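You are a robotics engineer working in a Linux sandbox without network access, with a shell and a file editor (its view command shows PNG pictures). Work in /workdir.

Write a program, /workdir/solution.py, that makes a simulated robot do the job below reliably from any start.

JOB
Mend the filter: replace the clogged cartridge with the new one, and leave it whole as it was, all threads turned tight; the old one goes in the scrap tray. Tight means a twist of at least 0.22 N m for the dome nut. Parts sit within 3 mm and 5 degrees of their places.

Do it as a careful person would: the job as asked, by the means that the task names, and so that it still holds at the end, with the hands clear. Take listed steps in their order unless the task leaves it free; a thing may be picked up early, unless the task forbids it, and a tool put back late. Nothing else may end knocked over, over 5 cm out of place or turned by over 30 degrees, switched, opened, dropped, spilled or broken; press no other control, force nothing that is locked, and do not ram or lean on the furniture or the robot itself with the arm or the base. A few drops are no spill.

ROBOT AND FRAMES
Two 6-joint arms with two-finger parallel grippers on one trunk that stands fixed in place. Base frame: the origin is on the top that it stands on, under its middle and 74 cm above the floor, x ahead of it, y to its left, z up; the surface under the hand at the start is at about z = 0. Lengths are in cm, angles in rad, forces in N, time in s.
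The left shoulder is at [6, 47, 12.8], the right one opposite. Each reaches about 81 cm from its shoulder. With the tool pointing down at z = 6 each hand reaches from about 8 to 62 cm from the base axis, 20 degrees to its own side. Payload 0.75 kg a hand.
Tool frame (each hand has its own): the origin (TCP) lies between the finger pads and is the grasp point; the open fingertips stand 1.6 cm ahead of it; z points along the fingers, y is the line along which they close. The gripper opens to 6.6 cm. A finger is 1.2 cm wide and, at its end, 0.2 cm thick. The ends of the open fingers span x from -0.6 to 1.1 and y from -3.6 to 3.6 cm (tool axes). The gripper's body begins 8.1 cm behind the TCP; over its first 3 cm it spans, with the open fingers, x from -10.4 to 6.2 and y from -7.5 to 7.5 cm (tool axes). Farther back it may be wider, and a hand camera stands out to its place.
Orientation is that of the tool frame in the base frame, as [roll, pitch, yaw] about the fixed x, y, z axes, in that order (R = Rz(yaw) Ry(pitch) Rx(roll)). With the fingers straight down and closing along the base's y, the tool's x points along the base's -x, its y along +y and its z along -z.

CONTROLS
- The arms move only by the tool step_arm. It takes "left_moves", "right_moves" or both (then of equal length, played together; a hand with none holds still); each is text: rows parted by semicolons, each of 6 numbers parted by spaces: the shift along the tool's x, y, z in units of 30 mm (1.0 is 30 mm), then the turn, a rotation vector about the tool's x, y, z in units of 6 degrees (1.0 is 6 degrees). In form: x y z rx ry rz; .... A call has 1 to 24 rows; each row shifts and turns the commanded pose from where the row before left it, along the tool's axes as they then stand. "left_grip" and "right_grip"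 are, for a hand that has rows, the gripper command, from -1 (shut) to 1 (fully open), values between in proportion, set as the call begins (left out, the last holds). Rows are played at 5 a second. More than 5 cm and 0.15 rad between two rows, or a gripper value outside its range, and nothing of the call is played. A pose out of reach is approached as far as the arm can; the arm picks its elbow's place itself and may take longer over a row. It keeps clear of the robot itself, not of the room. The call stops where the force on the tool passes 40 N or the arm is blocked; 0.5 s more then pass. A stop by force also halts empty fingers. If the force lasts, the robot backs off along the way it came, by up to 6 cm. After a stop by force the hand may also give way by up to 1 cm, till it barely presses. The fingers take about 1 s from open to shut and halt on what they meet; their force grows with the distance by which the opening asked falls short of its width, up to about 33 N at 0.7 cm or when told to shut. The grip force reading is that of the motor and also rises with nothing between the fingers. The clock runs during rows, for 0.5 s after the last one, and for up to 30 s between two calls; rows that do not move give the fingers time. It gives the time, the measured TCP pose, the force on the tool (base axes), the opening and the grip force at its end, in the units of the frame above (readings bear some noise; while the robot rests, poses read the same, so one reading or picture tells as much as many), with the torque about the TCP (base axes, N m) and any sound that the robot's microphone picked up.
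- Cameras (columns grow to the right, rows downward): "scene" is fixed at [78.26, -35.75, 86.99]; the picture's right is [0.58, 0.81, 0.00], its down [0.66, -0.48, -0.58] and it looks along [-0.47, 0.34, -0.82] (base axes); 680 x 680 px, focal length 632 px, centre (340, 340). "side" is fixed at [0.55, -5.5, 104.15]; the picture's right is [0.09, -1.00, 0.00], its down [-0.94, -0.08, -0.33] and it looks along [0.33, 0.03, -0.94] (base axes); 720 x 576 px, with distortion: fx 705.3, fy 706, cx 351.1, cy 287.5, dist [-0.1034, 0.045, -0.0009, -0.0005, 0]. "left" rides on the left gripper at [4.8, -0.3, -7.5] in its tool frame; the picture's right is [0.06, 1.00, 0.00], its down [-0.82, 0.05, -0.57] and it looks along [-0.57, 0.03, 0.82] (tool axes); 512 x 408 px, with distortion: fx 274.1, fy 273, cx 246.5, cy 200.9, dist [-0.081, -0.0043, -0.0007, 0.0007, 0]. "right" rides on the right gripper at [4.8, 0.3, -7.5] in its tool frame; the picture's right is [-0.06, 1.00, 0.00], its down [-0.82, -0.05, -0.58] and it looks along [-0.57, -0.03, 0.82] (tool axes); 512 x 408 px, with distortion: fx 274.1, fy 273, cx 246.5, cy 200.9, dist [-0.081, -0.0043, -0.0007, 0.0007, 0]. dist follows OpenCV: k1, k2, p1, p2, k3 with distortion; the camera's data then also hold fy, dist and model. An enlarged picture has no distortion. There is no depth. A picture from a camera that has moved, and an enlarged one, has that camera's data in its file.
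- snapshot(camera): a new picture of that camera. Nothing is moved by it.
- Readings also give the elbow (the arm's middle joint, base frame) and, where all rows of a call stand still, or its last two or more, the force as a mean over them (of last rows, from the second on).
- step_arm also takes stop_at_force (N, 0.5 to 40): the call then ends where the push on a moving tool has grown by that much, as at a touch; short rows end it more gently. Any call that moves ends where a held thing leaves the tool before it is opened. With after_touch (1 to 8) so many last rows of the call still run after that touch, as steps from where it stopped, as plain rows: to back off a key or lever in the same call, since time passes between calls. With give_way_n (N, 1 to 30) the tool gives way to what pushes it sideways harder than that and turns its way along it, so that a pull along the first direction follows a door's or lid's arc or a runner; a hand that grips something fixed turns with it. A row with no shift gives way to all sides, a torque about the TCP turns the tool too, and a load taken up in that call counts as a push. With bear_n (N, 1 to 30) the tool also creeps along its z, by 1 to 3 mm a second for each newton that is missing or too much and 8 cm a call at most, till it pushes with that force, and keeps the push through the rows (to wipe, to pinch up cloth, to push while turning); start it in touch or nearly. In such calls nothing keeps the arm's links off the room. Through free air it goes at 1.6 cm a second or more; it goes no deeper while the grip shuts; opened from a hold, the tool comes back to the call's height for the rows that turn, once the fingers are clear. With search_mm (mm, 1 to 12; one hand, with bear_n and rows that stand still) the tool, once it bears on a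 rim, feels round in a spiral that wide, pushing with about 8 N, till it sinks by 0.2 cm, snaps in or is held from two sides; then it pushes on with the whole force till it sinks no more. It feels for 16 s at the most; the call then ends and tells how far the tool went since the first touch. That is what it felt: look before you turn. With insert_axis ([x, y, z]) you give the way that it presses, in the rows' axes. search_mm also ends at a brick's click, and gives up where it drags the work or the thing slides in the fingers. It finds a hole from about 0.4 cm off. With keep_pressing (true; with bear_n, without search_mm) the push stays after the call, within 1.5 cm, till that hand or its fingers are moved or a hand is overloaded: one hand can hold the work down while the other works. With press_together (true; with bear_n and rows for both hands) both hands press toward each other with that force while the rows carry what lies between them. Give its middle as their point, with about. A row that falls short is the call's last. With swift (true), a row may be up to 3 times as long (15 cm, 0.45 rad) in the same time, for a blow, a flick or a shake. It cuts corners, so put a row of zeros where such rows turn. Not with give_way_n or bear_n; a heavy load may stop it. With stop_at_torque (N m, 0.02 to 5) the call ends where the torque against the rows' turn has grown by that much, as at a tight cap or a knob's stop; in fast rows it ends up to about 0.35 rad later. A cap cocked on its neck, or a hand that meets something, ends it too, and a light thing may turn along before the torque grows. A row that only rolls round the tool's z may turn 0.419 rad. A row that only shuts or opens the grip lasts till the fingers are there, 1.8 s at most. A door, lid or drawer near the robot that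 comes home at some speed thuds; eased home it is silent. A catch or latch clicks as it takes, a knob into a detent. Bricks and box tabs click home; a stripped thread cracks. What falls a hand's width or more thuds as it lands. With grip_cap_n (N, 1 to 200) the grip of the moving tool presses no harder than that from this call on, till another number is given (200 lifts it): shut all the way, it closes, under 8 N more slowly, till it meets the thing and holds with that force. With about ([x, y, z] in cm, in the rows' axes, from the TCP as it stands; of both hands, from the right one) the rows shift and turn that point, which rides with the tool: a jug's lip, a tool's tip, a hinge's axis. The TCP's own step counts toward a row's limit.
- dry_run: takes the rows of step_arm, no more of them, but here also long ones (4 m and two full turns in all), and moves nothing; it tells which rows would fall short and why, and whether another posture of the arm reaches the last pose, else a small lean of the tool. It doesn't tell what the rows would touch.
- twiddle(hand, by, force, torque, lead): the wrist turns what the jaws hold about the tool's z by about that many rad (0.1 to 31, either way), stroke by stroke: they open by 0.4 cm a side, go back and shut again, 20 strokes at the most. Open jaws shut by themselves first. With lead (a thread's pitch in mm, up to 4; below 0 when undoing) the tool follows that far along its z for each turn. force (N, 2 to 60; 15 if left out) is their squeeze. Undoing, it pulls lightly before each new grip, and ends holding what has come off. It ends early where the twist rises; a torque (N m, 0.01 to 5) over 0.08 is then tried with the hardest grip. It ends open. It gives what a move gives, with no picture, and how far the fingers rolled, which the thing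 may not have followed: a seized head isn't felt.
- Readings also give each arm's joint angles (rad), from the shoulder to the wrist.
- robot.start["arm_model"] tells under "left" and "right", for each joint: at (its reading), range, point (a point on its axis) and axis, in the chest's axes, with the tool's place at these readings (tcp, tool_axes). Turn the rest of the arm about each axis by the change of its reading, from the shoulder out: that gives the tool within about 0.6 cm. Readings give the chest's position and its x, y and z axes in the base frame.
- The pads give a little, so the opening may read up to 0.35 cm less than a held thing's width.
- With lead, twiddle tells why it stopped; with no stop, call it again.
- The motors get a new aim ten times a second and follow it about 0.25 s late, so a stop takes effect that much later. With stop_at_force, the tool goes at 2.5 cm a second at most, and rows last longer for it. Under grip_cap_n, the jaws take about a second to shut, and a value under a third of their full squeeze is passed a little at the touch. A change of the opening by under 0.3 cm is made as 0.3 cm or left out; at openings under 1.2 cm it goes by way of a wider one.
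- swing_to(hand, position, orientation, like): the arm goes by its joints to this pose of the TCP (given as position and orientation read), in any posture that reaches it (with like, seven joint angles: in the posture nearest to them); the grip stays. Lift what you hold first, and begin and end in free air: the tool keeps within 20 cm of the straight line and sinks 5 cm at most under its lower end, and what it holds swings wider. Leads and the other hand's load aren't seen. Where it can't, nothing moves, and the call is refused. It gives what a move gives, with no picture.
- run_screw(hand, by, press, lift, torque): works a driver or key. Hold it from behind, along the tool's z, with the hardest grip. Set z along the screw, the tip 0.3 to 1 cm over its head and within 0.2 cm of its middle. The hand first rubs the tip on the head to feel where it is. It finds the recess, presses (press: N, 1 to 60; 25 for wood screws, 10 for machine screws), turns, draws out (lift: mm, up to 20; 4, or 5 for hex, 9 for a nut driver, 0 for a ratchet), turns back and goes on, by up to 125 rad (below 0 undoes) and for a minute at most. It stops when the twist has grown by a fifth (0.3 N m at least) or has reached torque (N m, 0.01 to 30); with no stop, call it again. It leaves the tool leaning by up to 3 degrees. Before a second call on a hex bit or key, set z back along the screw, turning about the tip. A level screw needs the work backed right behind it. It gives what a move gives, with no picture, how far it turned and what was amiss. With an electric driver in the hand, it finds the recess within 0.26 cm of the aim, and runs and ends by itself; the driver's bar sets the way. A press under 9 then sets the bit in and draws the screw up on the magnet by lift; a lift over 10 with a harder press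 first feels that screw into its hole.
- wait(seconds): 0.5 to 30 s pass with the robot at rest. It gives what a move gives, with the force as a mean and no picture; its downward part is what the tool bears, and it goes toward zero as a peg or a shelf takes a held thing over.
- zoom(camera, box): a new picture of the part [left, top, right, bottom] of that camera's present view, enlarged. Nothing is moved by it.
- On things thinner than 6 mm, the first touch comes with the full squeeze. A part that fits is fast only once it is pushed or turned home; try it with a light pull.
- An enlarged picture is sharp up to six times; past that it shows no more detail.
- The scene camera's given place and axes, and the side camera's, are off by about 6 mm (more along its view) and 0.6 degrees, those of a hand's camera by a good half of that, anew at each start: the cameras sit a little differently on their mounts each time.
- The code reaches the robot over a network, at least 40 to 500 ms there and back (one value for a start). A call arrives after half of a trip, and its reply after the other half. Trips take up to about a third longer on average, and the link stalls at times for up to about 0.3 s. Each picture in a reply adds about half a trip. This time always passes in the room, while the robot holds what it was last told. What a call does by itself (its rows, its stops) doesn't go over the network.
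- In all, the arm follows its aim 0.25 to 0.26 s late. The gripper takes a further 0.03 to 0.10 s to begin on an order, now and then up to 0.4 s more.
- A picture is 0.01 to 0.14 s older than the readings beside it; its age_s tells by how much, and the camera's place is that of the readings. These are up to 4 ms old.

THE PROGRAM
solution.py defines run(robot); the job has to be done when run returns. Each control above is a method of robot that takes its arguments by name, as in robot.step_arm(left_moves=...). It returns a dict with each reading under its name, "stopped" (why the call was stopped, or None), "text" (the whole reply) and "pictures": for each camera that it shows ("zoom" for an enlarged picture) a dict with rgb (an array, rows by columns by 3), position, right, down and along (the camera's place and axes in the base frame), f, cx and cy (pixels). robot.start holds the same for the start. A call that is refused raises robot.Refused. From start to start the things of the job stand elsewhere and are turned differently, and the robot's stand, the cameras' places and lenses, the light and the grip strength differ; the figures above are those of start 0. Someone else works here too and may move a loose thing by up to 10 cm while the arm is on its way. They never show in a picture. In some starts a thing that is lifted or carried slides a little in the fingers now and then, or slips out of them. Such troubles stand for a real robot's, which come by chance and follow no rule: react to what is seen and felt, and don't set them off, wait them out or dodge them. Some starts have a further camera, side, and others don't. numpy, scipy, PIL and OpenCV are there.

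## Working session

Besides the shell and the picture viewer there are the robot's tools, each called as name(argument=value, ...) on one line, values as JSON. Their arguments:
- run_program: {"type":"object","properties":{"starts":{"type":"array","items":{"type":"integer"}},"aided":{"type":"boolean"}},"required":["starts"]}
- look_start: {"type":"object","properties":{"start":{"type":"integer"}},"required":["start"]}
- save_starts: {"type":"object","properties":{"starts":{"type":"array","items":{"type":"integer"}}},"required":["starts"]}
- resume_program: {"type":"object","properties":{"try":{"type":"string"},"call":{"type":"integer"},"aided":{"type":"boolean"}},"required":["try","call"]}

Start 0 reads:
t: 0.0
left_position: [27.64, 8.29, 29.09]
left_orientation: [3.127, -0.007, 3.136]
left_ft_force: [-0.6, 0.1, 0.2]
left_ft_torque: [0.09, -0.02, 0.02]
left_opening: 6.59
left_gripper_force: 0.1
left_joint angles: [1.061, 0.377, 0.0, 0.833, 0.0, 1.946, 1.056]
left_elbow: [14.1, 32.49, 38.51]
right_position: [28.86, -20.39, 29.18]
right_orientation: [-3.129, -0.008, -3.137]
right_ft_force: [0.5, 0.5, 0.1]
right_ft_torque: [0.03, 0.04, -0.02]
right_opening: 6.59
right_gripper_force: 0.0
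right_joint angles: [0.862, 0.003, 0.0, 1.353, -0.002, 1.799, 0.855]
right_elbow: [9.99, -42.41, 42.79]
chest position: [0.01, -0.0, 12.8]
chest axes: [[1.0, 0.0, 0.0], [0.0, 1.0, 0.0], [0.0, 0.0, 1.0]]
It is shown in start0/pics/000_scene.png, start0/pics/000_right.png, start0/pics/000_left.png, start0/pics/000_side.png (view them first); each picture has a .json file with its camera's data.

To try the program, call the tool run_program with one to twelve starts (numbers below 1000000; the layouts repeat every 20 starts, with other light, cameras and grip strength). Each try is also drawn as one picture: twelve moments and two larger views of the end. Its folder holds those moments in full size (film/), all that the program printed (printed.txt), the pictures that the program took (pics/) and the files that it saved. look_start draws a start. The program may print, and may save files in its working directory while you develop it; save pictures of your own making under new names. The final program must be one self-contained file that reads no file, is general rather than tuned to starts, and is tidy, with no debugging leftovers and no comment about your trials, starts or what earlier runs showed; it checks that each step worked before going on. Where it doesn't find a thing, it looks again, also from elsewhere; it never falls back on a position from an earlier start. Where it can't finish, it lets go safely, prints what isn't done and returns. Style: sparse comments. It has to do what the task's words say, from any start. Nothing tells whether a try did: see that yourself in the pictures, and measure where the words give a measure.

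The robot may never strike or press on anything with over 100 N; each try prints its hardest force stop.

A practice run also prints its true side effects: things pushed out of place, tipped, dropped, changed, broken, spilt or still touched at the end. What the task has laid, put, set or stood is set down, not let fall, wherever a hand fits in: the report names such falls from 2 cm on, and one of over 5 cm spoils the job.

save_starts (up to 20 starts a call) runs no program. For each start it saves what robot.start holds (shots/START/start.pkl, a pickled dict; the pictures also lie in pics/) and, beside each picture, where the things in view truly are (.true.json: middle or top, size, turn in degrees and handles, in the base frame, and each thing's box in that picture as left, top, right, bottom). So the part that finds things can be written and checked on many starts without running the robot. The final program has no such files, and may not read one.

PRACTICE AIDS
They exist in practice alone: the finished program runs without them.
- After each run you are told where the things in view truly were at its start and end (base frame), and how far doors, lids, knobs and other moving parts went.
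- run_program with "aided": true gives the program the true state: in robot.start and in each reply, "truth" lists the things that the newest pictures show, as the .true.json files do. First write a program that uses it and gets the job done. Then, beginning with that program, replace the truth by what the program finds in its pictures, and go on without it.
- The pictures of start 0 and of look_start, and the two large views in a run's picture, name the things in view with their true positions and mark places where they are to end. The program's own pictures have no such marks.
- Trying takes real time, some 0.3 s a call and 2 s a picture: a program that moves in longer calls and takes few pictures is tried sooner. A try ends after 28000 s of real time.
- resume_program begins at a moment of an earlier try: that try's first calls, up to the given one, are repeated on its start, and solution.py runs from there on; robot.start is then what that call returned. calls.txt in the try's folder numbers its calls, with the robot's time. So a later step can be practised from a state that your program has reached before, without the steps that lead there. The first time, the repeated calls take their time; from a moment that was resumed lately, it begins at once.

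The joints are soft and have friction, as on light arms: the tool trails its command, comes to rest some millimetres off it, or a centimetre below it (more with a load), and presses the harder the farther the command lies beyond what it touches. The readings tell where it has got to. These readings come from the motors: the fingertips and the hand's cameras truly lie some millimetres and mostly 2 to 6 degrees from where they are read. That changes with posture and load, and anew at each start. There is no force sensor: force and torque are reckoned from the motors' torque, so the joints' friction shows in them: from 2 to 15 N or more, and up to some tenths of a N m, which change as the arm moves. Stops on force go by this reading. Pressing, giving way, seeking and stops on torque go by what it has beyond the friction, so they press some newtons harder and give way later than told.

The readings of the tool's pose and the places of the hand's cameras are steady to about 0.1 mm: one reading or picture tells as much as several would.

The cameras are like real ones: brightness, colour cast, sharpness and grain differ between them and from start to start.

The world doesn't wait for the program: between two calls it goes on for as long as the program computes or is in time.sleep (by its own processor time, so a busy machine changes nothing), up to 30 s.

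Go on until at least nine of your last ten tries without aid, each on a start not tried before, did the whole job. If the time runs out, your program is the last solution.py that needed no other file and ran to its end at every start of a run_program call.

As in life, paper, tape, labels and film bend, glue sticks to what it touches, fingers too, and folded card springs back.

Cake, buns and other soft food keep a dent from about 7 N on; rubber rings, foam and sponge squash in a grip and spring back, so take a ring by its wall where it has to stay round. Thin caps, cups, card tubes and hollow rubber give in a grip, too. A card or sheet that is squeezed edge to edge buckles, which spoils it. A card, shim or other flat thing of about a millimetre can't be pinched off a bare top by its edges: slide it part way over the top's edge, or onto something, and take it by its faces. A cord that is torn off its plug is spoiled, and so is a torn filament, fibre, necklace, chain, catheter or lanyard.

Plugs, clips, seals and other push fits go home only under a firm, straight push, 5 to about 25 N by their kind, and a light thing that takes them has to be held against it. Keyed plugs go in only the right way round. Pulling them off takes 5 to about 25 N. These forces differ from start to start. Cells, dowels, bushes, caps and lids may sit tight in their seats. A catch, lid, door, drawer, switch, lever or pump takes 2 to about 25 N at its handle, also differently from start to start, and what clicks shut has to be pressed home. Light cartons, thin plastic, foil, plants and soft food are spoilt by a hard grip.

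```bash
cd /workdir; ls -laR . | head -50; cat start0/pics/*.json; nproc; free -g; python3 -c "import sys,cv2,scipy,numpy;print(sys.version,cv2.__version__,scipy.__version__,numpy.__version__)"
```

```text
.:
total 16
drwxr-xr-x  4 agent agent 4096 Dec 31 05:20 .
drwxr-xr-x 22 root  root  4096 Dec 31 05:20 ..
drwxr-xr-x  2 agent agent 4096 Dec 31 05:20 pics
drwxr-xr-x  3 agent agent 4096 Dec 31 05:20 start0

./pics:
total 8
drwxr-xr-x 2 agent agent 4096 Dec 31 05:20 .
drwxr-xr-x 4 agent agent 4096 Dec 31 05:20 ..

./start0:
total 12
drwxr-xr-x 3 agent agent 4096 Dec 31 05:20 .
drwxr-xr-x 4 agent agent 4096 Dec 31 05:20 ..
drwxr-xr-x 2 agent agent 4096 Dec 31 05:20 pics

./start0/pics:
total 1616
drwxr-xr-x 2 agent agent   4096 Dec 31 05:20 .
drwxr-xr-x 3 agent agent   4096 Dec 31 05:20 ..
-rw-r--r-- 1 agent agent    272 Jan  1  1970 000_left.json
-rw-r--r-- 1 agent agent 238806 Jan  1  1970 000_left.png
-rw-r--r-- 1 agent agent    274 Jan  1  1970 000_right.json
-rw-r--r-- 1 agent agent 293095 Jan  1  1970 000_right.png
-rw-r--r-- 1 agent agent    194 Jan  1  1970 000_scene.json
-rw-r--r-- 1 agent agent 619535 Jan  1  1970 000_scene.png
-rw-r--r-- 1 agent agent    272 Jan  1  1970 000_side.json
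-rw-r--r-- 1 agent agent 470610 Jan  1  1970 000_side.png
{"position": [22.89, 7.95, 36.66], "right": [-0.054, 0.9984, 0.0152], "down": [0.8203, 0.0357, 0.5707], "along": [0.5693, 0.0433, -0.8209], "f": 274.1, "cx": 246.5, "cy": 200.9, "fy": 273.0, "dist": [-0.081, -0.0043, -0.0007, 0.0007, 0], "model": "radial", "age_s": 0.025}{"position": [24.1, -20.0, 36.59], "right": [0.0558, 0.9984, -0.0119], "down": [0.8211, -0.0391, 0.5695], "along": [0.5681, -0.0416, -0.822], "f": 274.1, "cx": 246.5, "cy": 200.9, "fy": 273.0, "dist": [-0.081, -0.0043, -0.0007, 0.0007, 0], "model": "radial", "age_s": 0.028}{"position": [78.26, -35.75, 86.99], "right": [0.5829, 0.8125, 0.0], "down": [0.6646, -0.4768, -0.5752], "along": [-0.4674, 0.3353, -0.818], "f": 631.6, "cx": 340.0, "cy": 340.0, "age_s": 0.049}{"position": [0.55, -5.5, 104.15], "right": [0.0886, -0.9961, 0.0], "down": [-0.9395, -0.0836, -0.3323], "along": [0.331, 0.0295, -0.9432], "f": 705.3, "cx": 351.1, "cy": 287.5, "fy": 706.0, "dist": [-0.1034, 0.045, -0.0009, -0.0005, 0], "model": "radial", "age_s": 0.045}2
               total        used        free      shared  buff/cache   available
Mem:               3           0           3           0           0           3
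Swap:              0           0           0
3.13.15 (main, Aug  5 2026, 12:25:43) [GCC 15.3.0] 4.12.0 1.16.1 2.3.5
```

View /workdir/start0/pics/000_scene.png

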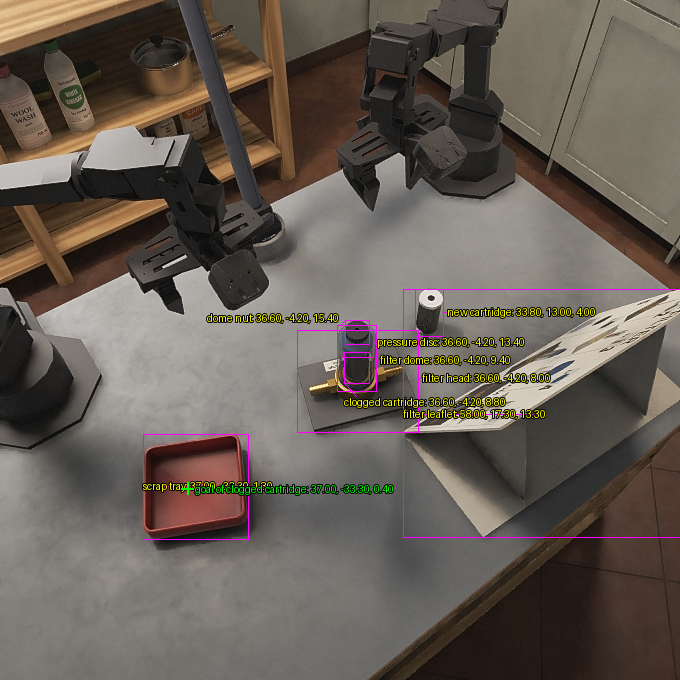

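View /workdir/start0/pics/000_side.png

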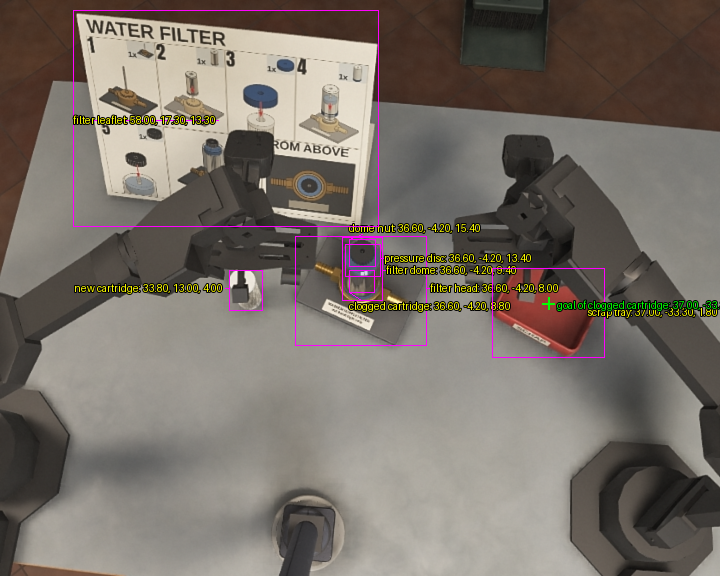

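View /workdir/start0/pics/000_left.png

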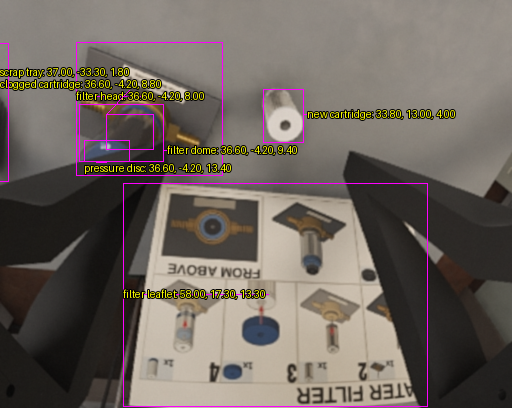

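View /workdir/start0/pics/000_right.png

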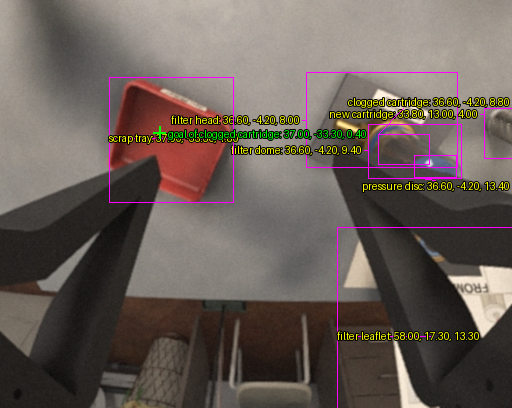

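save_starts(starts=[0,1,2,3,4,5,6,7,8,9,10,11,12,13,14,15,16,17,18,19])

```text
shots/0: start.pkl, pics/000_scene.true.json, pics/000_right.true.json, pics/000_left.true.json, pics/000_side.true.json
shots/1: start.pkl, pics/000_scene.true.json, pics/000_right.true.json, pics/000_left.true.json, pics/000_side.true.json
shots/2: start.pkl, pics/000_scene.true.json, pics/000_right.true.json, pics/000_left.true.json, pics/000_side.true.json
shots/3: start.pkl, pics/000_scene.true.json, pics/000_right.true.json, pics/000_left.true.json, pics/000_side.true.json
shots/4: start.pkl, pics/000_scene.true.json, pics/000_right.true.json, pics/000_left.true.json, pics/000_side.true.json
shots/5: start.pkl, pics/000_scene.true.json, pics/000_right.true.json, pics/000_left.true.json, pics/000_side.true.json
shots/6: start.pkl, pics/000_scene.true.json, pics/000_right.true.json, pics/000_left.true.json, pics/000_side.true.json
shots/7: start.pkl, pics/000_scene.true.json, pics/000_right.true.json, pics/000_left.true.json, pics/000_side.true.json
shots/8: start.pkl, pics/000_scene.true.json, pics/000_right.true.json, pics/000_left.true.json, pics/000_side.true.json
shots/9: start.pkl, pics/000_scene.true.json, pics/000_right.true.json, pics/000_left.true.json, pics/000_side.true.json
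shots/10: start.pkl, pics/000_scene.true.json, pics/000_right.true.json, pics/000_left.true.json, pics/000_side.true.json
shots/11: start.pkl, pics/000_scene.true.json, pics/000_right.true.json, pics/000_left.true.json, pics/000_side.true.json
shots/12: start.pkl, pics/000_scene.true.json, pics/000_right.true.json, pics/000_left.true.json, pics/000_side.true.json
shots/13: start.pkl, pics/000_scene.true.json, pics/000_right.true.json, pics/000_left.true.json, pics/000_side.true.json
shots/14: start.pkl, pics/000_scene.true.json, pics/000_right.true.json, pics/000_left.true.json, pics/000_side.true.json
shots/15: start.pkl, pics/000_scene.true.json, pics/000_right.true.json, pics/000_left.true.json, pics/000_side.true.json
shots/16: start.pkl, pics/000_scene.true.json, pics/000_right.true.json, pics/000_left.true.json, pics/000_side.true.json
shots/17: start.pkl, pics/000_scene.true.json, pics/000_right.true.json, pics/000_left.true.json, pics/000_side.true.json
shots/18: start.pkl, pics/000_scene.true.json, pics/000_right.true.json, pics/000_left.true.json, pics/000_side.true.json
shots/19: start.pkl, pics/000_scene.true.json, pics/000_right.true.json, pics/000_left.true.json, pics/000_side.true.json
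```

```bash
cd /workdir; ls -R shots | head -40; cat shots/0/pics/*scene.true.json
```

```text
shots:
0
1
10
11
12
13
14
15
16
17
18
19
2
3
4
5
6
7
8
9

shots/0:
pics
start.pkl

shots/0/pics:
000_left.json
000_left.png
000_left.true.json
000_right.json
000_right.png
000_right.true.json
000_scene.json
000_scene.png
000_scene.true.json
000_side.json
000_side.png
000_side.true.json

{"time_s": 0.0, "things": [{"name": "filter head", "centre": [36.6, -4.2, 8.0], "size": [17.0, 12.0, 15.9], "yaw": -110.0, "tilt": 0, "foot_top_z": [0.0, 15.9], "box": [297, 330, 418, 432]}, {"name": "new cartridge", "centre": [33.8, 13.0, 4.0], "size": [3.8, 3.8, 8.0], "yaw": -73.0, "tilt": 0, "foot_top_z": [0.0, 8.0], "box": [415, 289, 443, 336]}, {"name": "pressure disc", "centre": [36.6, -4.2, 13.4], "size": [4.7, 4.7, 1.2], "yaw": -110.0, "tilt": 0, "foot_top_z": [12.8, 14.0], "box": [341, 330, 373, 357]}, {"name": "filter dome", "centre": [36.6, -4.2, 9.4], "size": [5.6, 5.6, 10.7], "yaw": -110.0, "tilt": 0, "foot_top_z": [4.0, 14.7], "box": [337, 325, 376, 391]}, {"name": "dome nut", "centre": [36.6, -4.2, 15.4], "size": [3.4, 3.4, 1.5], "yaw": -110.0, "tilt": 0, "foot_top_z": [14.7, 16.2], "box": [345, 320, 369, 344]}, {"name": "clogged cartridge", "centre": [36.6, -4.2, 8.8], "size": [3.8, 3.8, 8.0], "yaw": -110.0, "tilt": 0, "foot_top_z": [4.8, 12.8], "box": [344, 352, 369, 383]}, {"name": "scrap", "top": [37.0, -33.3, 0.4], "size": [13.2, 12.2], "yaw": -116.0}, {"name": "scrap tray", "centre": [37.0, -33.3, 1.8], "size": [14.0, 13.0, 3.5], "yaw": -116.0, "tilt": 0, "foot_top_z": [0.0, 3.5], "box": [143, 434, 248, 539]}, {"name": "filter leaflet", "centre": [58.0, 17.3, 13.3], "size": [42.0, 19.3, 26.5], "yaw": -93.0, "tilt": 0, "foot_top_z": [0.0, 26.5], "box": [403, 289, 680, 537]}]}
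```

```bash
cd /workdir; cat > /tmp/a.py <<'E'
import json,pickle,numpy as np
for s in range(20):
    d=pickle.load(open(f'shots/{s}/start.pkl','rb'))
    th={}
    for c in ['scene','side','left','right']:
        try:
            for t in json.load(open(f'shots/{s}/pics/000_{c}.true.json'))['things']: th[t['name']]=t
        except Exception as e: print(e)
    print('---',s, list(d['pictures'].keys()), d['left_position'], d['right_position'], d['chest position'], d['pictures']['scene']['position'], d['pictures']['side']['position'])
    for k,t in th.items():
        print('   ',k,t.get('centre',t.get('top')),t['size'],t['yaw'],t.get('tilt'),t.get('foot_top_z'), t.get('handles',''))
d=pickle.load(open(f'shots/0/start.pkl','rb'))
for k,v in d.items():
    if k!='pictures': print(k,':',v)
print({k:(v if k!='rgb' else v.shape) for k,v in d['pictures']['left'].items()})
E
python3 /tmp/a.py
```

```text
--- 0 ['scene', 'right', 'left', 'side'] [27.64, 8.29, 29.09] [28.86, -20.39, 29.18] [0.01, -0.0, 12.8] [ 78.26 -35.75  86.99] [  0.55  -5.5  104.15]
    filter head [36.6, -4.2, 8.0] [17.0, 12.0, 15.9] -110.0 0 [0.0, 15.9] 
    new cartridge [33.8, 13.0, 4.0] [3.8, 3.8, 8.0] -73.0 0 [0.0, 8.0] 
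    pressure disc [36.6, -4.2, 13.4] [4.7, 4.7, 1.2] -110.0 0 [12.8, 14.0] 
    filter dome [36.6, -4.2, 9.4] [5.6, 5.6, 10.7] -110.0 0 [4.0, 14.7] 
    dome nut [36.6, -4.2, 15.4] [3.4, 3.4, 1.5] -110.0 0 [14.7, 16.2] 
    clogged cartridge [36.6, -4.2, 8.8] [3.8, 3.8, 8.0] -110.0 0 [4.8, 12.8] 
    scrap [37.0, -33.3, 0.4] [13.2, 12.2] -116.0 None None 
    scrap tray [37.0, -33.3, 1.8] [14.0, 13.0, 3.5] -116.0 0 [0.0, 3.5] 
    filter leaflet [58.0, 17.3, 13.3] [42.0, 19.3, 26.5] -93.0 0 [0.0, 26.5] 
--- 1 ['scene', 'right', 'left', 'side'] [26.99, 10.22, 29.15] [30.34, -18.07, 29.13] [-0.01, -0.01, 12.8] [-12.13 -44.65  81.57] [ 75.4  -25.65  83.52]
    filter head [31.5, -1.8, 8.0] [17.0, 12.0, 15.9] -94.0 0 [0.0, 15.9] 
    new cartridge [27.0, 18.9, 4.0] [3.8, 3.8, 8.0] -121.0 0 [0.0, 8.0] 
    pressure disc [31.5, -1.8, 13.4] [4.7, 4.7, 1.2] -94.0 0 [12.8, 14.0] 
    filter dome [31.5, -1.8, 9.4] [5.6, 5.6, 10.7] -94.0 0 [4.0, 14.7] 
    dome nut [31.5, -1.8, 15.4] [3.4, 3.4, 1.5] -94.0 0 [14.7, 16.2] 
    clogged cartridge [31.5, -1.8, 8.8] [3.8, 3.8, 8.0] -94.0 0 [4.8, 12.8] 
    scrap [30.9, -21.3, 0.4] [13.2, 12.2] -91.0 None None 
    scrap tray [30.9, -21.3, 1.8] [14.0, 13.0, 3.5] -91.0 0 [0.0, 3.5] 
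    filter leaflet [54.0, 30.7, 13.3] [42.0, 19.3, 26.5] -91.0 0 [0.0, 26.5] 
--- 2 ['scene', 'right', 'left', 'side'] [30.76, 17.38, 29.16] [27.81, -7.73, 29.09] [0.02, 0.0, 12.79] [-10.3  -37.71  83.17] [-45.84 -90.15 125.54]
    filter head [29.3, 1.9, 8.0] [17.0, 12.0, 15.9] -89.0 0 [0.0, 15.9] 
    new cartridge [26.6, 25.5, 4.0] [3.8, 3.8, 8.0] -94.0 0 [0.0, 8.0] 
    pressure disc [29.3, 1.9, 13.4] [4.7, 4.7, 1.2] -89.0 0 [12.8, 14.0] 
    filter dome [29.3, 1.9, 9.4] [5.6, 5.6, 10.7] -89.0 0 [4.0, 14.7] 
    dome nut [29.3, 1.9, 15.4] [3.4, 3.4, 1.5] -89.0 0 [14.7, 16.2] 
    clogged cartridge [29.3, 1.9, 8.8] [3.8, 3.8, 8.0] -89.0 0 [4.8, 12.8] 
    scrap [29.6, -16.9, 0.4] [13.2, 12.2] -83.0 None None 
    scrap tray [29.6, -16.9, 1.8] [14.0, 13.0, 3.5] -83.0 0 [0.0, 3.5] 
    filter leaflet [51.1, 30.9, 13.3] [42.0, 19.3, 26.5] -84.0 0 [0.0, 26.5] 
--- 3 ['scene', 'right', 'left', 'side'] [26.12, 12.28, 29.11] [27.26, -9.48, 29.06] [0.01, 0.01, 12.8] [11.07 73.5  83.78] [ 66.84 -42.01  83.74]
    filter head [34.6, 0.0, 8.0] [17.0, 12.0, 15.9] -96.0 0 [0.0, 15.9] 
    new cartridge [33.5, 20.9, 4.0] [3.8, 3.8, 8.0] -96.0 0 [0.0, 8.0] 
    pressure disc [34.6, 0.0, 13.4] [4.7, 4.7, 1.2] -96.0 0 [12.8, 14.0] 
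    filter dome [34.6, 0.0, 9.4] [5.6, 5.6, 10.7] -96.0 0 [4.0, 14.7] 
    dome nut [34.6, 0.0, 15.4] [3.4, 3.4, 1.5] -96.0 0 [14.7, 16.2] 
    clogged cartridge [34.6, 0.0, 8.8] [3.8, 3.8, 8.0] -96.0 0 [4.8, 12.8] 
    scrap [39.0, -21.4, 0.4] [13.2, 12.2] -100.0 None None 
    scrap tray [39.0, -21.4, 1.8] [14.0, 13.0, 3.5] -100.0 0 [0.0, 3.5] 
    filter leaflet [52.2, 33.5, 13.3] [42.0, 19.3, 26.5] -97.0 0 [0.0, 26.5] 
--- 4 ['scene', 'right', 'left', 'side'] [30.62, 17.6, 29.12] [26.01, -12.41, 29.1] [-0.0, 0.01, 12.79] [79.24 90.28 97.39] [  1.19   6.94 105.02]
    filter head [36.7, 3.1, 8.0] [17.0, 12.0, 15.9] -76.0 0 [0.0, 15.9] 
    new cartridge [32.9, 20.2, 4.0] [3.8, 3.8, 8.0] -99.0 0 [0.0, 8.0] 
    pressure disc [36.7, 3.1, 13.4] [4.7, 4.7, 1.2] -76.0 0 [12.8, 14.0] 
    filter dome [36.7, 3.1, 9.4] [5.6, 5.6, 10.7] -76.0 0 [4.0, 14.7] 
    dome nut [36.7, 3.1, 15.4] [3.4, 3.4, 1.5] -76.0 0 [14.7, 16.2] 
    clogged cartridge [36.7, 3.1, 8.8] [3.8, 3.8, 8.0] -76.0 0 [4.8, 12.8] 
    scrap [31.9, -23.0, 0.4] [13.2, 12.2] -93.0 None None 
    scrap tray [31.9, -23.0, 1.8] [14.0, 13.0, 3.5] -93.0 0 [0.0, 3.5] 
    filter leaflet [59.6, 29.0, 13.3] [42.0, 19.3, 26.5] -92.0 0 [0.0, 26.5] 
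--- 5 ['scene', 'right', 'left', 'side'] [26.15, 12.24, 29.15] [27.21, -9.52, 29.06] [0.01, -0.01, 12.78] [-64.33 -95.72 126.93] [-29.62 -50.06  78.61]
    filter head [22.0, 1.5, 8.0] [17.0, 12.0, 15.9] -110.0 0 [0.0, 15.9] 
    new cartridge [17.0, 18.6, 4.0] [3.8, 3.8, 8.0] -73.0 0 [0.0, 8.0] 
    pressure disc [22.0, 1.5, 13.4] [4.7, 4.7, 1.2] -110.0 0 [12.8, 14.0] 
    filter dome [22.0, 1.5, 9.4] [5.6, 5.6, 10.7] -110.0 0 [4.0, 14.7] 
    dome nut [22.0, 1.5, 15.4] [3.4, 3.4, 1.5] -110.0 0 [14.7, 16.2] 
    clogged cartridge [22.0, 1.5, 8.8] [3.8, 3.8, 8.0] -110.0 0 [4.8, 12.8] 
    scrap [16.3, -25.4, 0.4] [13.2, 12.2] -107.0 None None 
    filter leaflet [43.8, 30.3, 13.3] [42.0, 19.3, 26.5] -93.0 0 [0.0, 26.5] 
    scrap tray [16.3, -25.4, 1.8] [14.0, 13.0, 3.5] -107.0 0 [0.0, 3.5] 
--- 6 ['scene', 'right', 'left', 'side'] [26.22, 12.09, 29.11] [30.83, -17.19, 29.15] [-0.02, 0.01, 12.81] [-12.45 -62.95 120.44] [64.71 57.46 78.54]
    filter head [35.3, 1.0, 8.0] [17.0, 12.0, 15.9] -86.0 0 [0.0, 15.9] 
    new cartridge [31.6, 15.5, 4.0] [3.8, 3.8, 8.0] -90.0 0 [0.0, 8.0] 
    pressure disc [35.3, 1.0, 13.4] [4.7, 4.7, 1.2] -86.0 0 [12.8, 14.0] 
    filter dome [35.3, 1.0, 9.4] [5.6, 5.6, 10.7] -86.0 0 [4.0, 14.7] 
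    dome nut [35.3, 1.0, 15.4] [3.4, 3.4, 1.5] -86.0 0 [14.7, 16.2] 
    clogged cartridge [35.3, 1.0, 8.8] [3.8, 3.8, 8.0] -86.0 0 [4.8, 12.8] 
    scrap [35.5, -30.8, 0.4] [13.2, 12.2] -98.0 None None 
    scrap tray [35.5, -30.8, 1.8] [14.0, 13.0, 3.5] -98.0 0 [0.0, 3.5] 
    filter leaflet [58.8, 23.0, 13.3] [42.0, 19.3, 26.5] -90.0 0 [0.0, 26.5] 
--- 7 ['scene', 'right', 'left', 'side'] [26.3, 11.96, 29.12] [27.85, -7.71, 29.1] [0.01, 0.01, 12.82] [ 6.63 68.87 82.03] [76.06 50.24 82.02]
    filter head [37.7, 5.6, 8.0] [17.0, 12.0, 15.9] -69.0 0 [0.0, 15.9] 
    new cartridge [32.5, 23.4, 4.0] [3.8, 3.8, 8.0] -68.0 0 [0.0, 8.0] 
    pressure disc [37.7, 5.6, 13.4] [4.7, 4.7, 1.2] -69.0 0 [12.8, 14.0] 
    filter dome [37.7, 5.6, 9.4] [5.6, 5.6, 10.7] -69.0 0 [4.0, 14.7] 
    dome nut [37.7, 5.6, 15.4] [3.4, 3.4, 1.5] -69.0 0 [14.7, 16.2] 
    clogged cartridge [37.7, 5.6, 8.8] [3.8, 3.8, 8.0] -69.0 0 [4.8, 12.8] 
    scrap [31.1, -22.6, 0.4] [13.2, 12.2] -82.0 None None 
    scrap tray [31.1, -22.6, 1.8] [14.0, 13.0, 3.5] -82.0 0 [0.0, 3.5] 
    filter leaflet [58.5, 30.6, 13.3] [42.0, 19.3, 26.5] -89.0 0 [0.0, 26.5] 
--- 8 ['scene', 'right', 'left', 'side'] [30.11, 18.53, 29.14] [28.0, -6.92, 29.07] [0.01, -0.0, 12.82] [ -35.07 -101.6   134.02] [-11.77 -51.72  83.09]
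    filter head [25.5, 2.0, 8.0] [17.0, 12.0, 15.9] -98.0 0 [0.0, 15.9] 
    new cartridge [20.7, 24.9, 4.0] [3.8, 3.8, 8.0] -112.0 0 [0.0, 8.0] 
    pressure disc [25.5, 2.0, 13.4] [4.7, 4.7, 1.2] -98.0 0 [12.8, 14.0] 
    filter dome [25.5, 2.0, 9.4] [5.6, 5.6, 10.7] -98.0 0 [4.0, 14.7] 
    dome nut [25.5, 2.0, 15.4] [3.4, 3.4, 1.5] -98.0 0 [14.7, 16.2] 
    clogged cartridge [25.5, 2.0, 8.8] [3.8, 3.8, 8.0] -98.0 0 [4.8, 12.8] 
    scrap [30.4, -20.8, 0.4] [13.2, 12.2] -119.0 None None 
    filter leaflet [43.8, 37.4, 13.3] [42.0, 19.3, 26.5] -84.0 0 [0.0, 26.5] 
    scrap tray [30.4, -20.8, 1.8] [14.0, 13.0, 3.5] -119.0 0 [0.0, 3.5] 
--- 9 ['scene', 'right', 'left', 'side'] [26.09, 12.18, 29.14] [26.87, -10.54, 29.09] [-0.0, 0.01, 12.79] [-37.71  57.84 116.97] [-19.84 -44.07  82.21]
    filter head [31.4, 5.7, 8.0] [17.0, 12.0, 15.9] -77.0 0 [0.0, 15.9] 
    new cartridge [26.8, 22.8, 4.0] [3.8, 3.8, 8.0] -101.0 0 [0.0, 8.0] 
    pressure disc [31.4, 5.7, 13.4] [4.7, 4.7, 1.2] -77.0 0 [12.8, 14.0] 
    filter dome [31.4, 5.7, 9.4] [5.6, 5.6, 10.7] -77.0 0 [4.0, 14.7] 
    dome nut [31.4, 5.7, 15.4] [3.4, 3.4, 1.5] -77.0 0 [14.7, 16.2] 
    clogged cartridge [31.4, 5.7, 8.8] [3.8, 3.8, 8.0] -77.0 0 [4.8, 12.8] 
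    scrap [30.0, -25.6, 0.4] [13.2, 12.2] -106.0 None None 
    scrap tray [30.0, -25.6, 1.8] [14.0, 13.0, 3.5] -106.0 0 [0.0, 3.5] 
    filter leaflet [52.9, 31.8, 13.3] [42.0, 19.3, 26.5] -86.0 0 [0.0, 26.5] 
--- 10 ['scene', 'right', 'left', 'side'] [28.42, 30.8, 34.09] [30.07, -46.98, 32.46] [0.01, -0.01, 12.81] [-15.39  52.4   94.24] [ 68.98 -36.97  94.23]
    filter head [26.9, 12.8, 8.0] [17.0, 12.0, 15.9] -86.0 0 [0.0, 15.9] 
    new cartridge [21.7, 27.0, 4.0] [3.8, 3.8, 8.0] -101.0 0 [0.0, 8.0] 
    pressure disc [26.9, 12.8, 13.4] [4.7, 4.7, 1.2] -86.0 0 [12.8, 14.0] 
    filter dome [26.9, 12.8, 9.4] [5.6, 5.6, 10.7] -86.0 0 [4.0, 14.7] 
    dome nut [26.9, 12.8, 15.4] [3.4, 3.4, 1.5] -86.0 0 [14.7, 16.2] 
    clogged cartridge [26.9, 12.8, 8.8] [3.8, 3.8, 8.0] -86.0 0 [4.8, 12.8] 
    scrap [23.3, -21.2, 0.4] [13.2, 12.2] -88.0 None None 
    filter leaflet [47.8, 30.2, 13.3] [42.0, 19.3, 26.5] -95.0 0 [0.0, 26.5] 
    scrap tray [23.3, -21.2, 1.8] [14.0, 13.0, 3.5] -88.0 0 [0.0, 3.5] 
--- 11 ['scene', 'right', 'left', 'side'] [30.35, 18.17, 29.18] [27.86, -7.65, 29.07] [0.01, 0.01, 12.79] [-17.25 -42.07  77.58] [-50.63 -87.08 127.43]
    filter head [30.5, 1.7, 8.0] [17.0, 12.0, 15.9] -98.0 0 [0.0, 15.9] 
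    new cartridge [27.2, 23.5, 4.0] [3.8, 3.8, 8.0] -106.0 0 [0.0, 8.0] 
    pressure disc [30.5, 1.7, 13.4] [4.7, 4.7, 1.2] -98.0 0 [12.8, 14.0] 
    filter dome [30.5, 1.7, 9.4] [5.6, 5.6, 10.7] -98.0 0 [4.0, 14.7] 
    dome nut [30.5, 1.7, 15.4] [3.4, 3.4, 1.5] -98.0 0 [14.7, 16.2] 
    clogged cartridge [30.5, 1.7, 8.8] [3.8, 3.8, 8.0] -98.0 0 [4.8, 12.8] 
    scrap [29.1, -17.9, 0.4] [13.2, 12.2] -92.0 None None 
    scrap tray [29.1, -17.9, 1.8] [14.0, 13.0, 3.5] -92.0 0 [0.0, 3.5] 
    filter leaflet [51.3, 31.0, 13.3] [42.0, 19.3, 26.5] -91.0 0 [0.0, 26.5] 
--- 12 ['scene', 'right', 'left', 'side'] [27.09, 9.86, 29.14] [26.06, -12.31, 29.17] [0.0, 0.01, 12.8] [ 6.92 61.08 82.36] [ 87.4  -57.72 107.5 ]
    filter head [38.4, 2.6, 8.0] [17.0, 12.0, 15.9] -100.0 0 [0.0, 15.9] 
    new cartridge [33.6, 22.9, 4.0] [3.8, 3.8, 8.0] -128.0 0 [0.0, 8.0] 
    pressure disc [38.4, 2.6, 13.4] [4.7, 4.7, 1.2] -100.0 0 [12.8, 14.0] 
    filter dome [38.4, 2.6, 9.4] [5.6, 5.6, 10.7] -100.0 0 [4.0, 14.7] 
    dome nut [38.4, 2.6, 15.4] [3.4, 3.4, 1.5] -100.0 0 [14.7, 16.2] 
    clogged cartridge [38.4, 2.6, 8.8] [3.8, 3.8, 8.0] -100.0 0 [4.8, 12.8] 
    scrap [36.0, -24.0, 0.4] [13.2, 12.2] -87.0 None None 
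    scrap tray [36.0, -24.0, 1.8] [14.0, 13.0, 3.5] -87.0 0 [0.0, 3.5] 
    filter leaflet [58.4, 24.2, 13.3] [42.0, 19.3, 26.5] -92.0 0 [0.0, 26.5] 
--- 13 ['scene', 'right', 'left', 'side'] [29.28, 19.9, 33.02] [28.23, -6.05, 29.1] [0.01, 0.0, 12.79] [-39.31  64.86 121.89] [-15.14 -47.    86.17]
    filter head [19.8, 1.5, 8.0] [17.0, 12.0, 15.9] -82.0 0 [0.0, 15.9] 
    new cartridge [15.6, 27.1, 4.0] [3.8, 3.8, 8.0] -105.0 0 [0.0, 8.0] 
    pressure disc [19.8, 1.5, 13.4] [4.7, 4.7, 1.2] -82.0 0 [12.8, 14.0] 
    filter dome [19.8, 1.5, 9.4] [5.6, 5.6, 10.7] -82.0 0 [4.0, 14.7] 
    dome nut [19.8, 1.5, 15.4] [3.4, 3.4, 1.5] -82.0 0 [14.7, 16.2] 
    clogged cartridge [19.8, 1.5, 8.8] [3.8, 3.8, 8.0] -82.0 0 [4.8, 12.8] 
    scrap [21.7, -20.6, 0.4] [13.2, 12.2] -112.0 None None 
    filter leaflet [40.7, 35.2, 13.3] [42.0, 19.3, 26.5] -86.0 0 [0.0, 26.5] 
    scrap tray [21.7, -20.6, 1.8] [14.0, 13.0, 3.5] -112.0 0 [0.0, 3.5] 
--- 14 ['scene', 'right', 'left', 'side'] [26.09, 12.36, 29.1] [26.13, -12.28, 29.16] [0.0, -0.0, 12.79] [-59.31  84.42 141.4 ] [ -52.59 -127.56  101.74]
    filter head [20.9, 2.8, 8.0] [17.0, 12.0, 15.9] -87.0 0 [0.0, 15.9] 
    new cartridge [17.8, 17.6, 4.0] [3.8, 3.8, 8.0] -104.0 0 [0.0, 8.0] 
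    pressure disc [20.9, 2.8, 13.4] [4.7, 4.7, 1.2] -87.0 0 [12.8, 14.0] 
    filter dome [20.9, 2.8, 9.4] [5.6, 5.6, 10.7] -87.0 0 [4.0, 14.7] 
    dome nut [20.9, 2.8, 15.4] [3.4, 3.4, 1.5] -87.0 0 [14.7, 16.2] 
    clogged cartridge [20.9, 2.8, 8.8] [3.8, 3.8, 8.0] -87.0 0 [4.8, 12.8] 
    scrap [23.6, -31.0, 0.4] [13.2, 12.2] -93.0 None None 
    filter leaflet [40.8, 23.8, 13.3] [42.0, 19.3, 26.5] -84.0 0 [0.0, 26.5] 
    scrap tray [23.6, -31.0, 1.8] [14.0, 13.0, 3.5] -93.0 0 [0.0, 3.5] 
--- 15 ['scene', 'right', 'left', 'side'] [29.88, 18.92, 29.13] [27.7, -7.89, 29.09] [0.0, -0.01, 12.8] [58.78 58.23 84.99] [-18.79   3.67 136.17]
    filter head [36.6, 4.4, 8.0] [17.0, 12.0, 15.9] -100.0 0 [0.0, 15.9] 
    new cartridge [31.0, 22.3, 4.0] [3.8, 3.8, 8.0] -99.0 0 [0.0, 8.0] 
    pressure disc [36.6, 4.4, 13.4] [4.7, 4.7, 1.2] -100.0 0 [12.8, 14.0] 
    filter dome [36.6, 4.4, 9.4] [5.6, 5.6, 10.7] -100.0 0 [4.0, 14.7] 
    dome nut [36.6, 4.4, 15.4] [3.4, 3.4, 1.5] -100.0 0 [14.7, 16.2] 
    clogged cartridge [36.6, 4.4, 8.8] [3.8, 3.8, 8.0] -100.0 0 [4.8, 12.8] 
    scrap [38.8, -26.0, 0.4] [13.2, 12.2] -100.0 None None 
    scrap tray [38.8, -26.0, 1.8] [14.0, 13.0, 3.5] -100.0 0 [0.0, 3.5] 
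    filter leaflet [57.8, 26.6, 13.3] [42.0, 19.3, 26.5] -94.0 0 [0.0, 26.5] 
--- 16 ['scene', 'right', 'left', 'side'] [27.11, 9.94, 31.64] [31.34, -16.23, 29.14] [-0.02, 0.0, 12.79] [-14.59  86.63 109.08] [84.44 39.15 84.19]
    filter head [37.1, 0.3, 8.0] [17.0, 12.0, 15.9] -102.0 0 [0.0, 15.9] 
    new cartridge [31.7, 23.5, 4.0] [3.8, 3.8, 8.0] -118.0 0 [0.0, 8.0] 
    pressure disc [37.1, 0.3, 13.4] [4.7, 4.7, 1.2] -102.0 0 [12.8, 14.0] 
    filter dome [37.1, 0.3, 9.4] [5.6, 5.6, 10.7] -102.0 0 [4.0, 14.7] 
    dome nut [37.1, 0.3, 15.4] [3.4, 3.4, 1.5] -102.0 0 [14.7, 16.2] 
    clogged cartridge [37.1, 0.3, 8.8] [3.8, 3.8, 8.0] -102.0 0 [4.8, 12.8] 
    scrap [38.4, -21.9, 0.4] [13.2, 12.2] -69.0 None None 
    scrap tray [38.4, -21.9, 1.8] [14.0, 13.0, 3.5] -69.0 0 [0.0, 3.5] 
    filter leaflet [59.1, 32.4, 13.3] [42.0, 19.3, 26.5] -90.0 0 [0.0, 26.5] 
--- 17 ['scene', 'right', 'left', 'side'] [39.66, 46.93, 28.62] [31.7, -27.26, 29.22] [-0.01, -0.01, 12.79] [-5.58 51.75 95.54] [-10.62 -41.72  95.52]
    filter head [31.5, -8.2, 8.0] [17.0, 12.0, 15.9] -67.0 0 [0.0, 15.9] 
    new cartridge [27.1, 14.2, 4.0] [3.8, 3.8, 8.0] -102.0 0 [0.0, 8.0] 
    pressure disc [31.5, -8.2, 13.4] [4.7, 4.7, 1.2] -67.0 0 [12.8, 14.0] 
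    filter dome [31.5, -8.2, 9.4] [5.6, 5.6, 10.7] -67.0 0 [4.0, 14.7] 
    dome nut [31.5, -8.2, 15.4] [3.4, 3.4, 1.5] -67.0 0 [14.7, 16.2] 
    clogged cartridge [31.5, -8.2, 8.8] [3.8, 3.8, 8.0] -67.0 0 [4.8, 12.8] 
    scrap [30.1, -31.6, 0.4] [13.2, 12.2] -122.0 None None 
    scrap tray [30.1, -31.6, 1.8] [14.0, 13.0, 3.5] -122.0 0 [0.0, 3.5] 
    filter leaflet [53.4, 21.9, 13.3] [42.0, 19.3, 26.5] -87.0 0 [0.0, 26.5] 
--- 18 ['scene', 'right', 'left', 'side'] [26.81, 10.74, 31.21] [30.45, -17.95, 29.14] [-0.01, -0.01, 12.8] [-39.09 -87.23  79.72] [41.11 54.77 92.14]
    filter head [36.1, -0.3, 8.0] [17.0, 12.0, 15.9] -97.0 0 [0.0, 15.9] 
    new cartridge [31.1, 13.7, 4.0] [3.8, 3.8, 8.0] -70.0 0 [0.0, 8.0] 
    pressure disc [36.1, -0.3, 13.4] [4.7, 4.7, 1.2] -97.0 0 [12.8, 14.0] 
    filter dome [36.1, -0.3, 9.4] [5.6, 5.6, 10.7] -97.0 0 [4.0, 14.7] 
    dome nut [36.1, -0.3, 15.4] [3.4, 3.4, 1.5] -97.0 0 [14.7, 16.2] 
    clogged cartridge [36.1, -0.3, 8.8] [3.8, 3.8, 8.0] -97.0 0 [4.8, 12.8] 
    scrap [40.9, -27.5, 0.4] [13.2, 12.2] -108.0 None None 
    scrap tray [40.9, -27.5, 1.8] [14.0, 13.0, 3.5] -108.0 0 [0.0, 3.5] 
    filter leaflet [55.1, 24.2, 13.3] [42.0, 19.3, 26.5] -88.0 0 [0.0, 26.5] 
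--- 19 ['scene', 'right', 'left', 'side'] [30.84, 17.31, 29.13] [27.54, -8.7, 29.07] [0.01, 0.01, 12.82] [-13.72 -44.05  81.29] [ 96.62 -33.95 110.38]
    filter head [33.4, 4.5, 8.0] [17.0, 12.0, 15.9] -80.0 0 [0.0, 15.9] 
    new cartridge [27.7, 25.1, 4.0] [3.8, 3.8, 8.0] -111.0 0 [0.0, 8.0] 
    pressure disc [33.4, 4.5, 13.4] [4.7, 4.7, 1.2] -80.0 0 [12.8, 14.0] 
    filter dome [33.4, 4.5, 9.4] [5.6, 5.6, 10.7] -80.0 0 [4.0, 14.7] 
    dome nut [33.4, 4.5, 15.4] [3.4, 3.4, 1.5] -80.0 0 [14.7, 16.2] 
    clogged cartridge [33.4, 4.5, 8.8] [3.8, 3.8, 8.0] -80.0 0 [4.8, 12.8] 
    scrap [34.8, -18.0, 0.4] [13.2, 12.2] -99.0 None None 
    scrap tray [34.8, -18.0, 1.8] [14.0, 13.0, 3.5] -99.0 0 [0.0, 3.5] 
    filter leaflet [46.6, 37.0, 13.3] [42.0, 19.3, 26.5] -88.0 0 [0.0, 26.5] 
stopped : None
text : t: 0.0
left_position: [27.64, 8.29, 29.09]
left_orientation: [3.127, -0.007, 3.136]
left_ft_force: [-0.6, 0.1, 0.2]
left_ft_torque: [0.09, -0.02, 0.02]
left_opening: 6.59
left_gripper_force: 0.1
left_joint angles: [1.061, 0.377, 0.0, 0.833, 0.0, 1.946, 1.056]
left_elbow: [14.1, 32.49, 38.51]
right_position: [28.86, -20.39, 29.18]
right_orientation: [-3.129, -0.008, -3.137]
right_ft_force: [0.5, 0.5, 0.1]
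right_ft_torque: [0.03, 0.04, -0.02]
right_opening: 6.59
right_gripper_force: 0.0
right_joint angles: [0.862, 0.003, 0.0, 1.353, -0.002, 1.799, 0.855]
right_elbow: [9.99, -42.41, 42.79]
chest position: [0.01, -0.0, 12.8]
chest axes: [[1.0, 0.0, 0.0], [0.0, 1.0, 0.0], [0.0, 0.0, 1.0]]
t : 0.0
left_position : [27.64, 8.29, 29.09]
left_orientation : [3.127, -0.007, 3.136]
left_ft_force : [-0.6, 0.1, 0.2]
left_ft_torque : [0.09, -0.02, 0.02]
left_opening : 6.59
left_gripper_force : 0.1
left_joint angles : [1.061, 0.377, 0.0, 0.833, 0.0, 1.946, 1.056]
left_elbow : [14.1, 32.49, 38.51]
right_position : [28.86, -20.39, 29.18]
right_orientation : [-3.129, -0.008, -3.137]
right_ft_force : [0.5, 0.5, 0.1]
right_ft_torque : [0.03, 0.04, -0.02]
right_opening : 6.59
right_gripper_force : 0.0
right_joint angles : [0.862, 0.003, 0.0, 1.353, -0.002, 1.799, 0.855]
right_elbow : [9.99, -42.41, 42.79]
chest position : [0.01, -0.0, 12.8]
chest axes : [[1.0, 0.0, 0.0], [0.0, 1.0, 0.0], [0.0, 0.0, 1.0]]
arm_model : {'left': {'at': [1.06151, 0.37769, 0.00017, 0.83252, 0.00017, 1.94691, 1.05592], 'range': [[-3.05433, 3.05433], [-1.81514, 1.22173], [0.0, 0.0], [0.03491, 3.10669], [-3.05433, 3.05433], [-1.8326, 2.19911], [-3.05433, 3.05433]], 'point': [[6.0, 47.0, -4.8], [6.0, 47.0, 0.0], [6.0, 47.0, 0.0], [14.09, 32.51, 25.69], [23.22, 16.17, 32.75], [27.78, 8.0, 36.27], [27.7, 8.14, 25.8]], 'axis': [[0.0, 0.0, -1.0], [0.8731, 0.4876, 0.0], [0.0, 0.0, 0.0], [0.8731, 0.4876, 0.0], [-0.4562, 0.817, -0.3527], [0.8731, 0.4875, -0.0002], [0.0078, -0.0135, 0.9999]], 'slides': [False, False, False, False, False, False, False], 'tcp': [27.63, 8.27, 16.3], 'tool_axes': [[-1.0, 0.0048, 0.0071], [0.0049, 0.9999, 0.0135], [-0.007, 0.0135, -0.9999]]}, 'right': {'at': [0.86202, 0.00401, 0.0, 1.35315, -0.0014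, 1.80013, 0.85591], 'range': [[-3.05433, 3.05433], [-1.81514, 1.22173], [0.0, 0.0], [0.03491, 3.10669], [-3.05433, 3.05433], [-1.8326, 2.19911], [-3.05433, 3.05433]], 'point': [[6.0, -47.0, -4.8], [6.0, -47.0, 0.0], [6.0, -47.0, 0.0], [9.95, -42.39, 29.98], [22.68, -27.55, 34.22], [29.04, -20.13, 36.34], [28.94, -20.27, 25.87]], 'axis': [[0.0, 0.0, 1.0], [-0.7591, 0.6509, 0.0], [0.0, 0.0, 0.0], [-0.7591, 0.6509, 0.0], [0.6361, 0.7419, 0.2121], [-0.7589, 0.6512, -0.0014], [-0.009, -0.0128, -0.9999]], 'slides': [False, False, False, False, False, False, False], 'tcp': [28.86, -20.39, 16.37], 'tool_axes': [[-1.0, -0.0049, 0.0083], [-0.005, 0.9999, -0.0127], [-0.0082, -0.0128, -0.9999]]}}
{'position': array([22.89,  7.95, 36.66]), 'right': array([-0.054 ,  0.9984,  0.0152]), 'down': array([0.8203, 0.0357, 0.5707]), 'along': array([ 0.5693,  0.0433, -0.8209]), 'f': 274.1, 'cx': 246.5, 'cy': 200.9, 'fy': 273.0, 'dist': array([-0.081 , -0.0043, -0.0007,  0.0007,  0.    ]), 'model': 'radial', 'age_s': 0.025, 'rgb': (408, 512, 3)}
```

```bash
cd /workdir; mkdir -p my; cat > /tmp/a.py <<'E'
import cv2,numpy as np
for cam,name in (('scene','m_scene'),('side','m_side')):
  ims=[cv2.resize(cv2.imread(f'shots/{s}/pics/000_{cam}.png'),(400,400 if cam=='scene' else 320),interpolation=cv2.INTER_AREA) for s in range(20)]
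  cv2.imwrite(f'my/{name}.png',np.vstack([np.hstack(ims[i*5:i*5+5]) for i in range(4)]))
import pickle
for s in range(20):
    d=pickle.load(open(f'shots/{s}/start.pkl','rb'))
    print(s,[(c,p['rgb'].shape[:2],p['f']) for c,p in d['pictures'].items()], d['arm_model']['left']['point'][0], d['arm_model']['right']['point'][0])
E
python3 /tmp/a.py
```

```text
0 [('scene', (680, 680), 631.6), ('right', (408, 512), 274.1), ('left', (408, 512), 274.1), ('side', (576, 720), 705.3)] [6.0, 47.0, -4.8] [6.0, -47.0, -4.8]
1 [('scene', (680, 680), 873.2), ('right', (408, 512), 274.1), ('left', (408, 512), 274.1), ('side', (576, 720), 580.8)] [6.0, 47.0, -4.8] [6.0, -47.0, -4.8]
2 [('scene', (680, 680), 854.7), ('right', (408, 512), 274.1), ('left', (408, 512), 274.1), ('side', (576, 720), 705.3)] [6.0, 47.0, -4.8] [6.0, -47.0, -4.8]
3 [('scene', (680, 680), 780.8), ('right', (408, 512), 274.1), ('left', (408, 512), 274.1), ('side', (576, 720), 550.6)] [6.0, 47.0, -4.8] [6.0, -47.0, -4.8]
4 [('scene', (680, 680), 934.1), ('right', (408, 512), 274.1), ('left', (408, 512), 274.1), ('side', (576, 720), 676.7)] [6.0, 47.0, -4.8] [6.0, -47.0, -4.8]
5 [('scene', (680, 680), 934.1), ('right', (408, 512), 274.1), ('left', (408, 512), 274.1), ('side', (576, 720), 662.4)] [6.0, 47.0, -4.8] [6.0, -47.0, -4.8]
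6 [('scene', (680, 680), 934.1), ('right', (408, 512), 274.1), ('left', (408, 512), 274.1), ('side', (576, 720), 516.1)] [6.0, 47.0, -4.8] [6.0, -47.0, -4.8]
7 [('scene', (680, 680), 684.8), ('right', (408, 512), 274.1), ('left', (408, 512), 274.1), ('side', (576, 720), 523.9)] [6.0, 47.0, -4.8] [6.0, -47.0, -4.8]
8 [('scene', (680, 680), 934.1), ('right', (408, 512), 274.1), ('left', (408, 512), 274.1), ('side', (576, 720), 668.2)] [6.0, 47.0, -4.8] [6.0, -47.0, -4.8]
9 [('scene', (680, 680), 824.2), ('right', (408, 512), 274.1), ('left', (408, 512), 274.1), ('side', (576, 720), 667.2)] [6.0, 47.0, -4.8] [6.0, -47.0, -4.8]
10 [('scene', (680, 680), 642.7), ('right', (408, 512), 274.1), ('left', (408, 512), 274.1), ('side', (576, 720), 651.8)] [6.0, 47.0, -4.8] [6.0, -47.0, -4.8]
11 [('scene', (680, 680), 908.9), ('right', (408, 512), 274.1), ('left', (408, 512), 274.1), ('side', (576, 720), 705.3)] [6.0, 47.0, -4.8] [6.0, -47.0, -4.8]
12 [('scene', (680, 680), 715.0), ('right', (408, 512), 274.1), ('left', (408, 512), 274.1), ('side', (576, 720), 705.3)] [6.0, 47.0, -4.8] [6.0, -47.0, -4.8]
13 [('scene', (680, 680), 934.1), ('right', (408, 512), 274.1), ('left', (408, 512), 274.1), ('side', (576, 720), 639.9)] [6.0, 47.0, -4.8] [6.0, -47.0, -4.8]
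14 [('scene', (680, 680), 934.1), ('right', (408, 512), 274.1), ('left', (408, 512), 274.1), ('side', (576, 720), 705.3)] [6.0, 47.0, -4.8] [6.0, -47.0, -4.8]
15 [('scene', (680, 680), 689.0), ('right', (408, 512), 274.1), ('left', (408, 512), 274.1), ('side', (576, 720), 705.3)] [6.0, 47.0, -4.8] [6.0, -47.0, -4.8]
16 [('scene', (680, 680), 934.1), ('right', (408, 512), 274.1), ('left', (408, 512), 274.1), ('side', (576, 720), 582.0)] [6.0, 47.0, -4.8] [6.0, -47.0, -4.8]
17 [('scene', (680, 680), 720.6), ('right', (408, 512), 274.1), ('left', (408, 512), 274.1), ('side', (576, 720), 541.1)] [6.0, 47.0, -4.8] [6.0, -47.0, -4.8]
18 [('scene', (680, 680), 934.1), ('right', (408, 512), 274.1), ('left', (408, 512), 274.1), ('side', (576, 720), 531.1)] [6.0, 47.0, -4.8] [6.0, -47.0, -4.8]
19 [('scene', (680, 680), 831.7), ('right', (408, 512), 274.1), ('left', (408, 512), 274.1), ('side', (576, 720), 705.3)] [6.0, 47.0, -4.8] [6.0, -47.0, -4.8]
```

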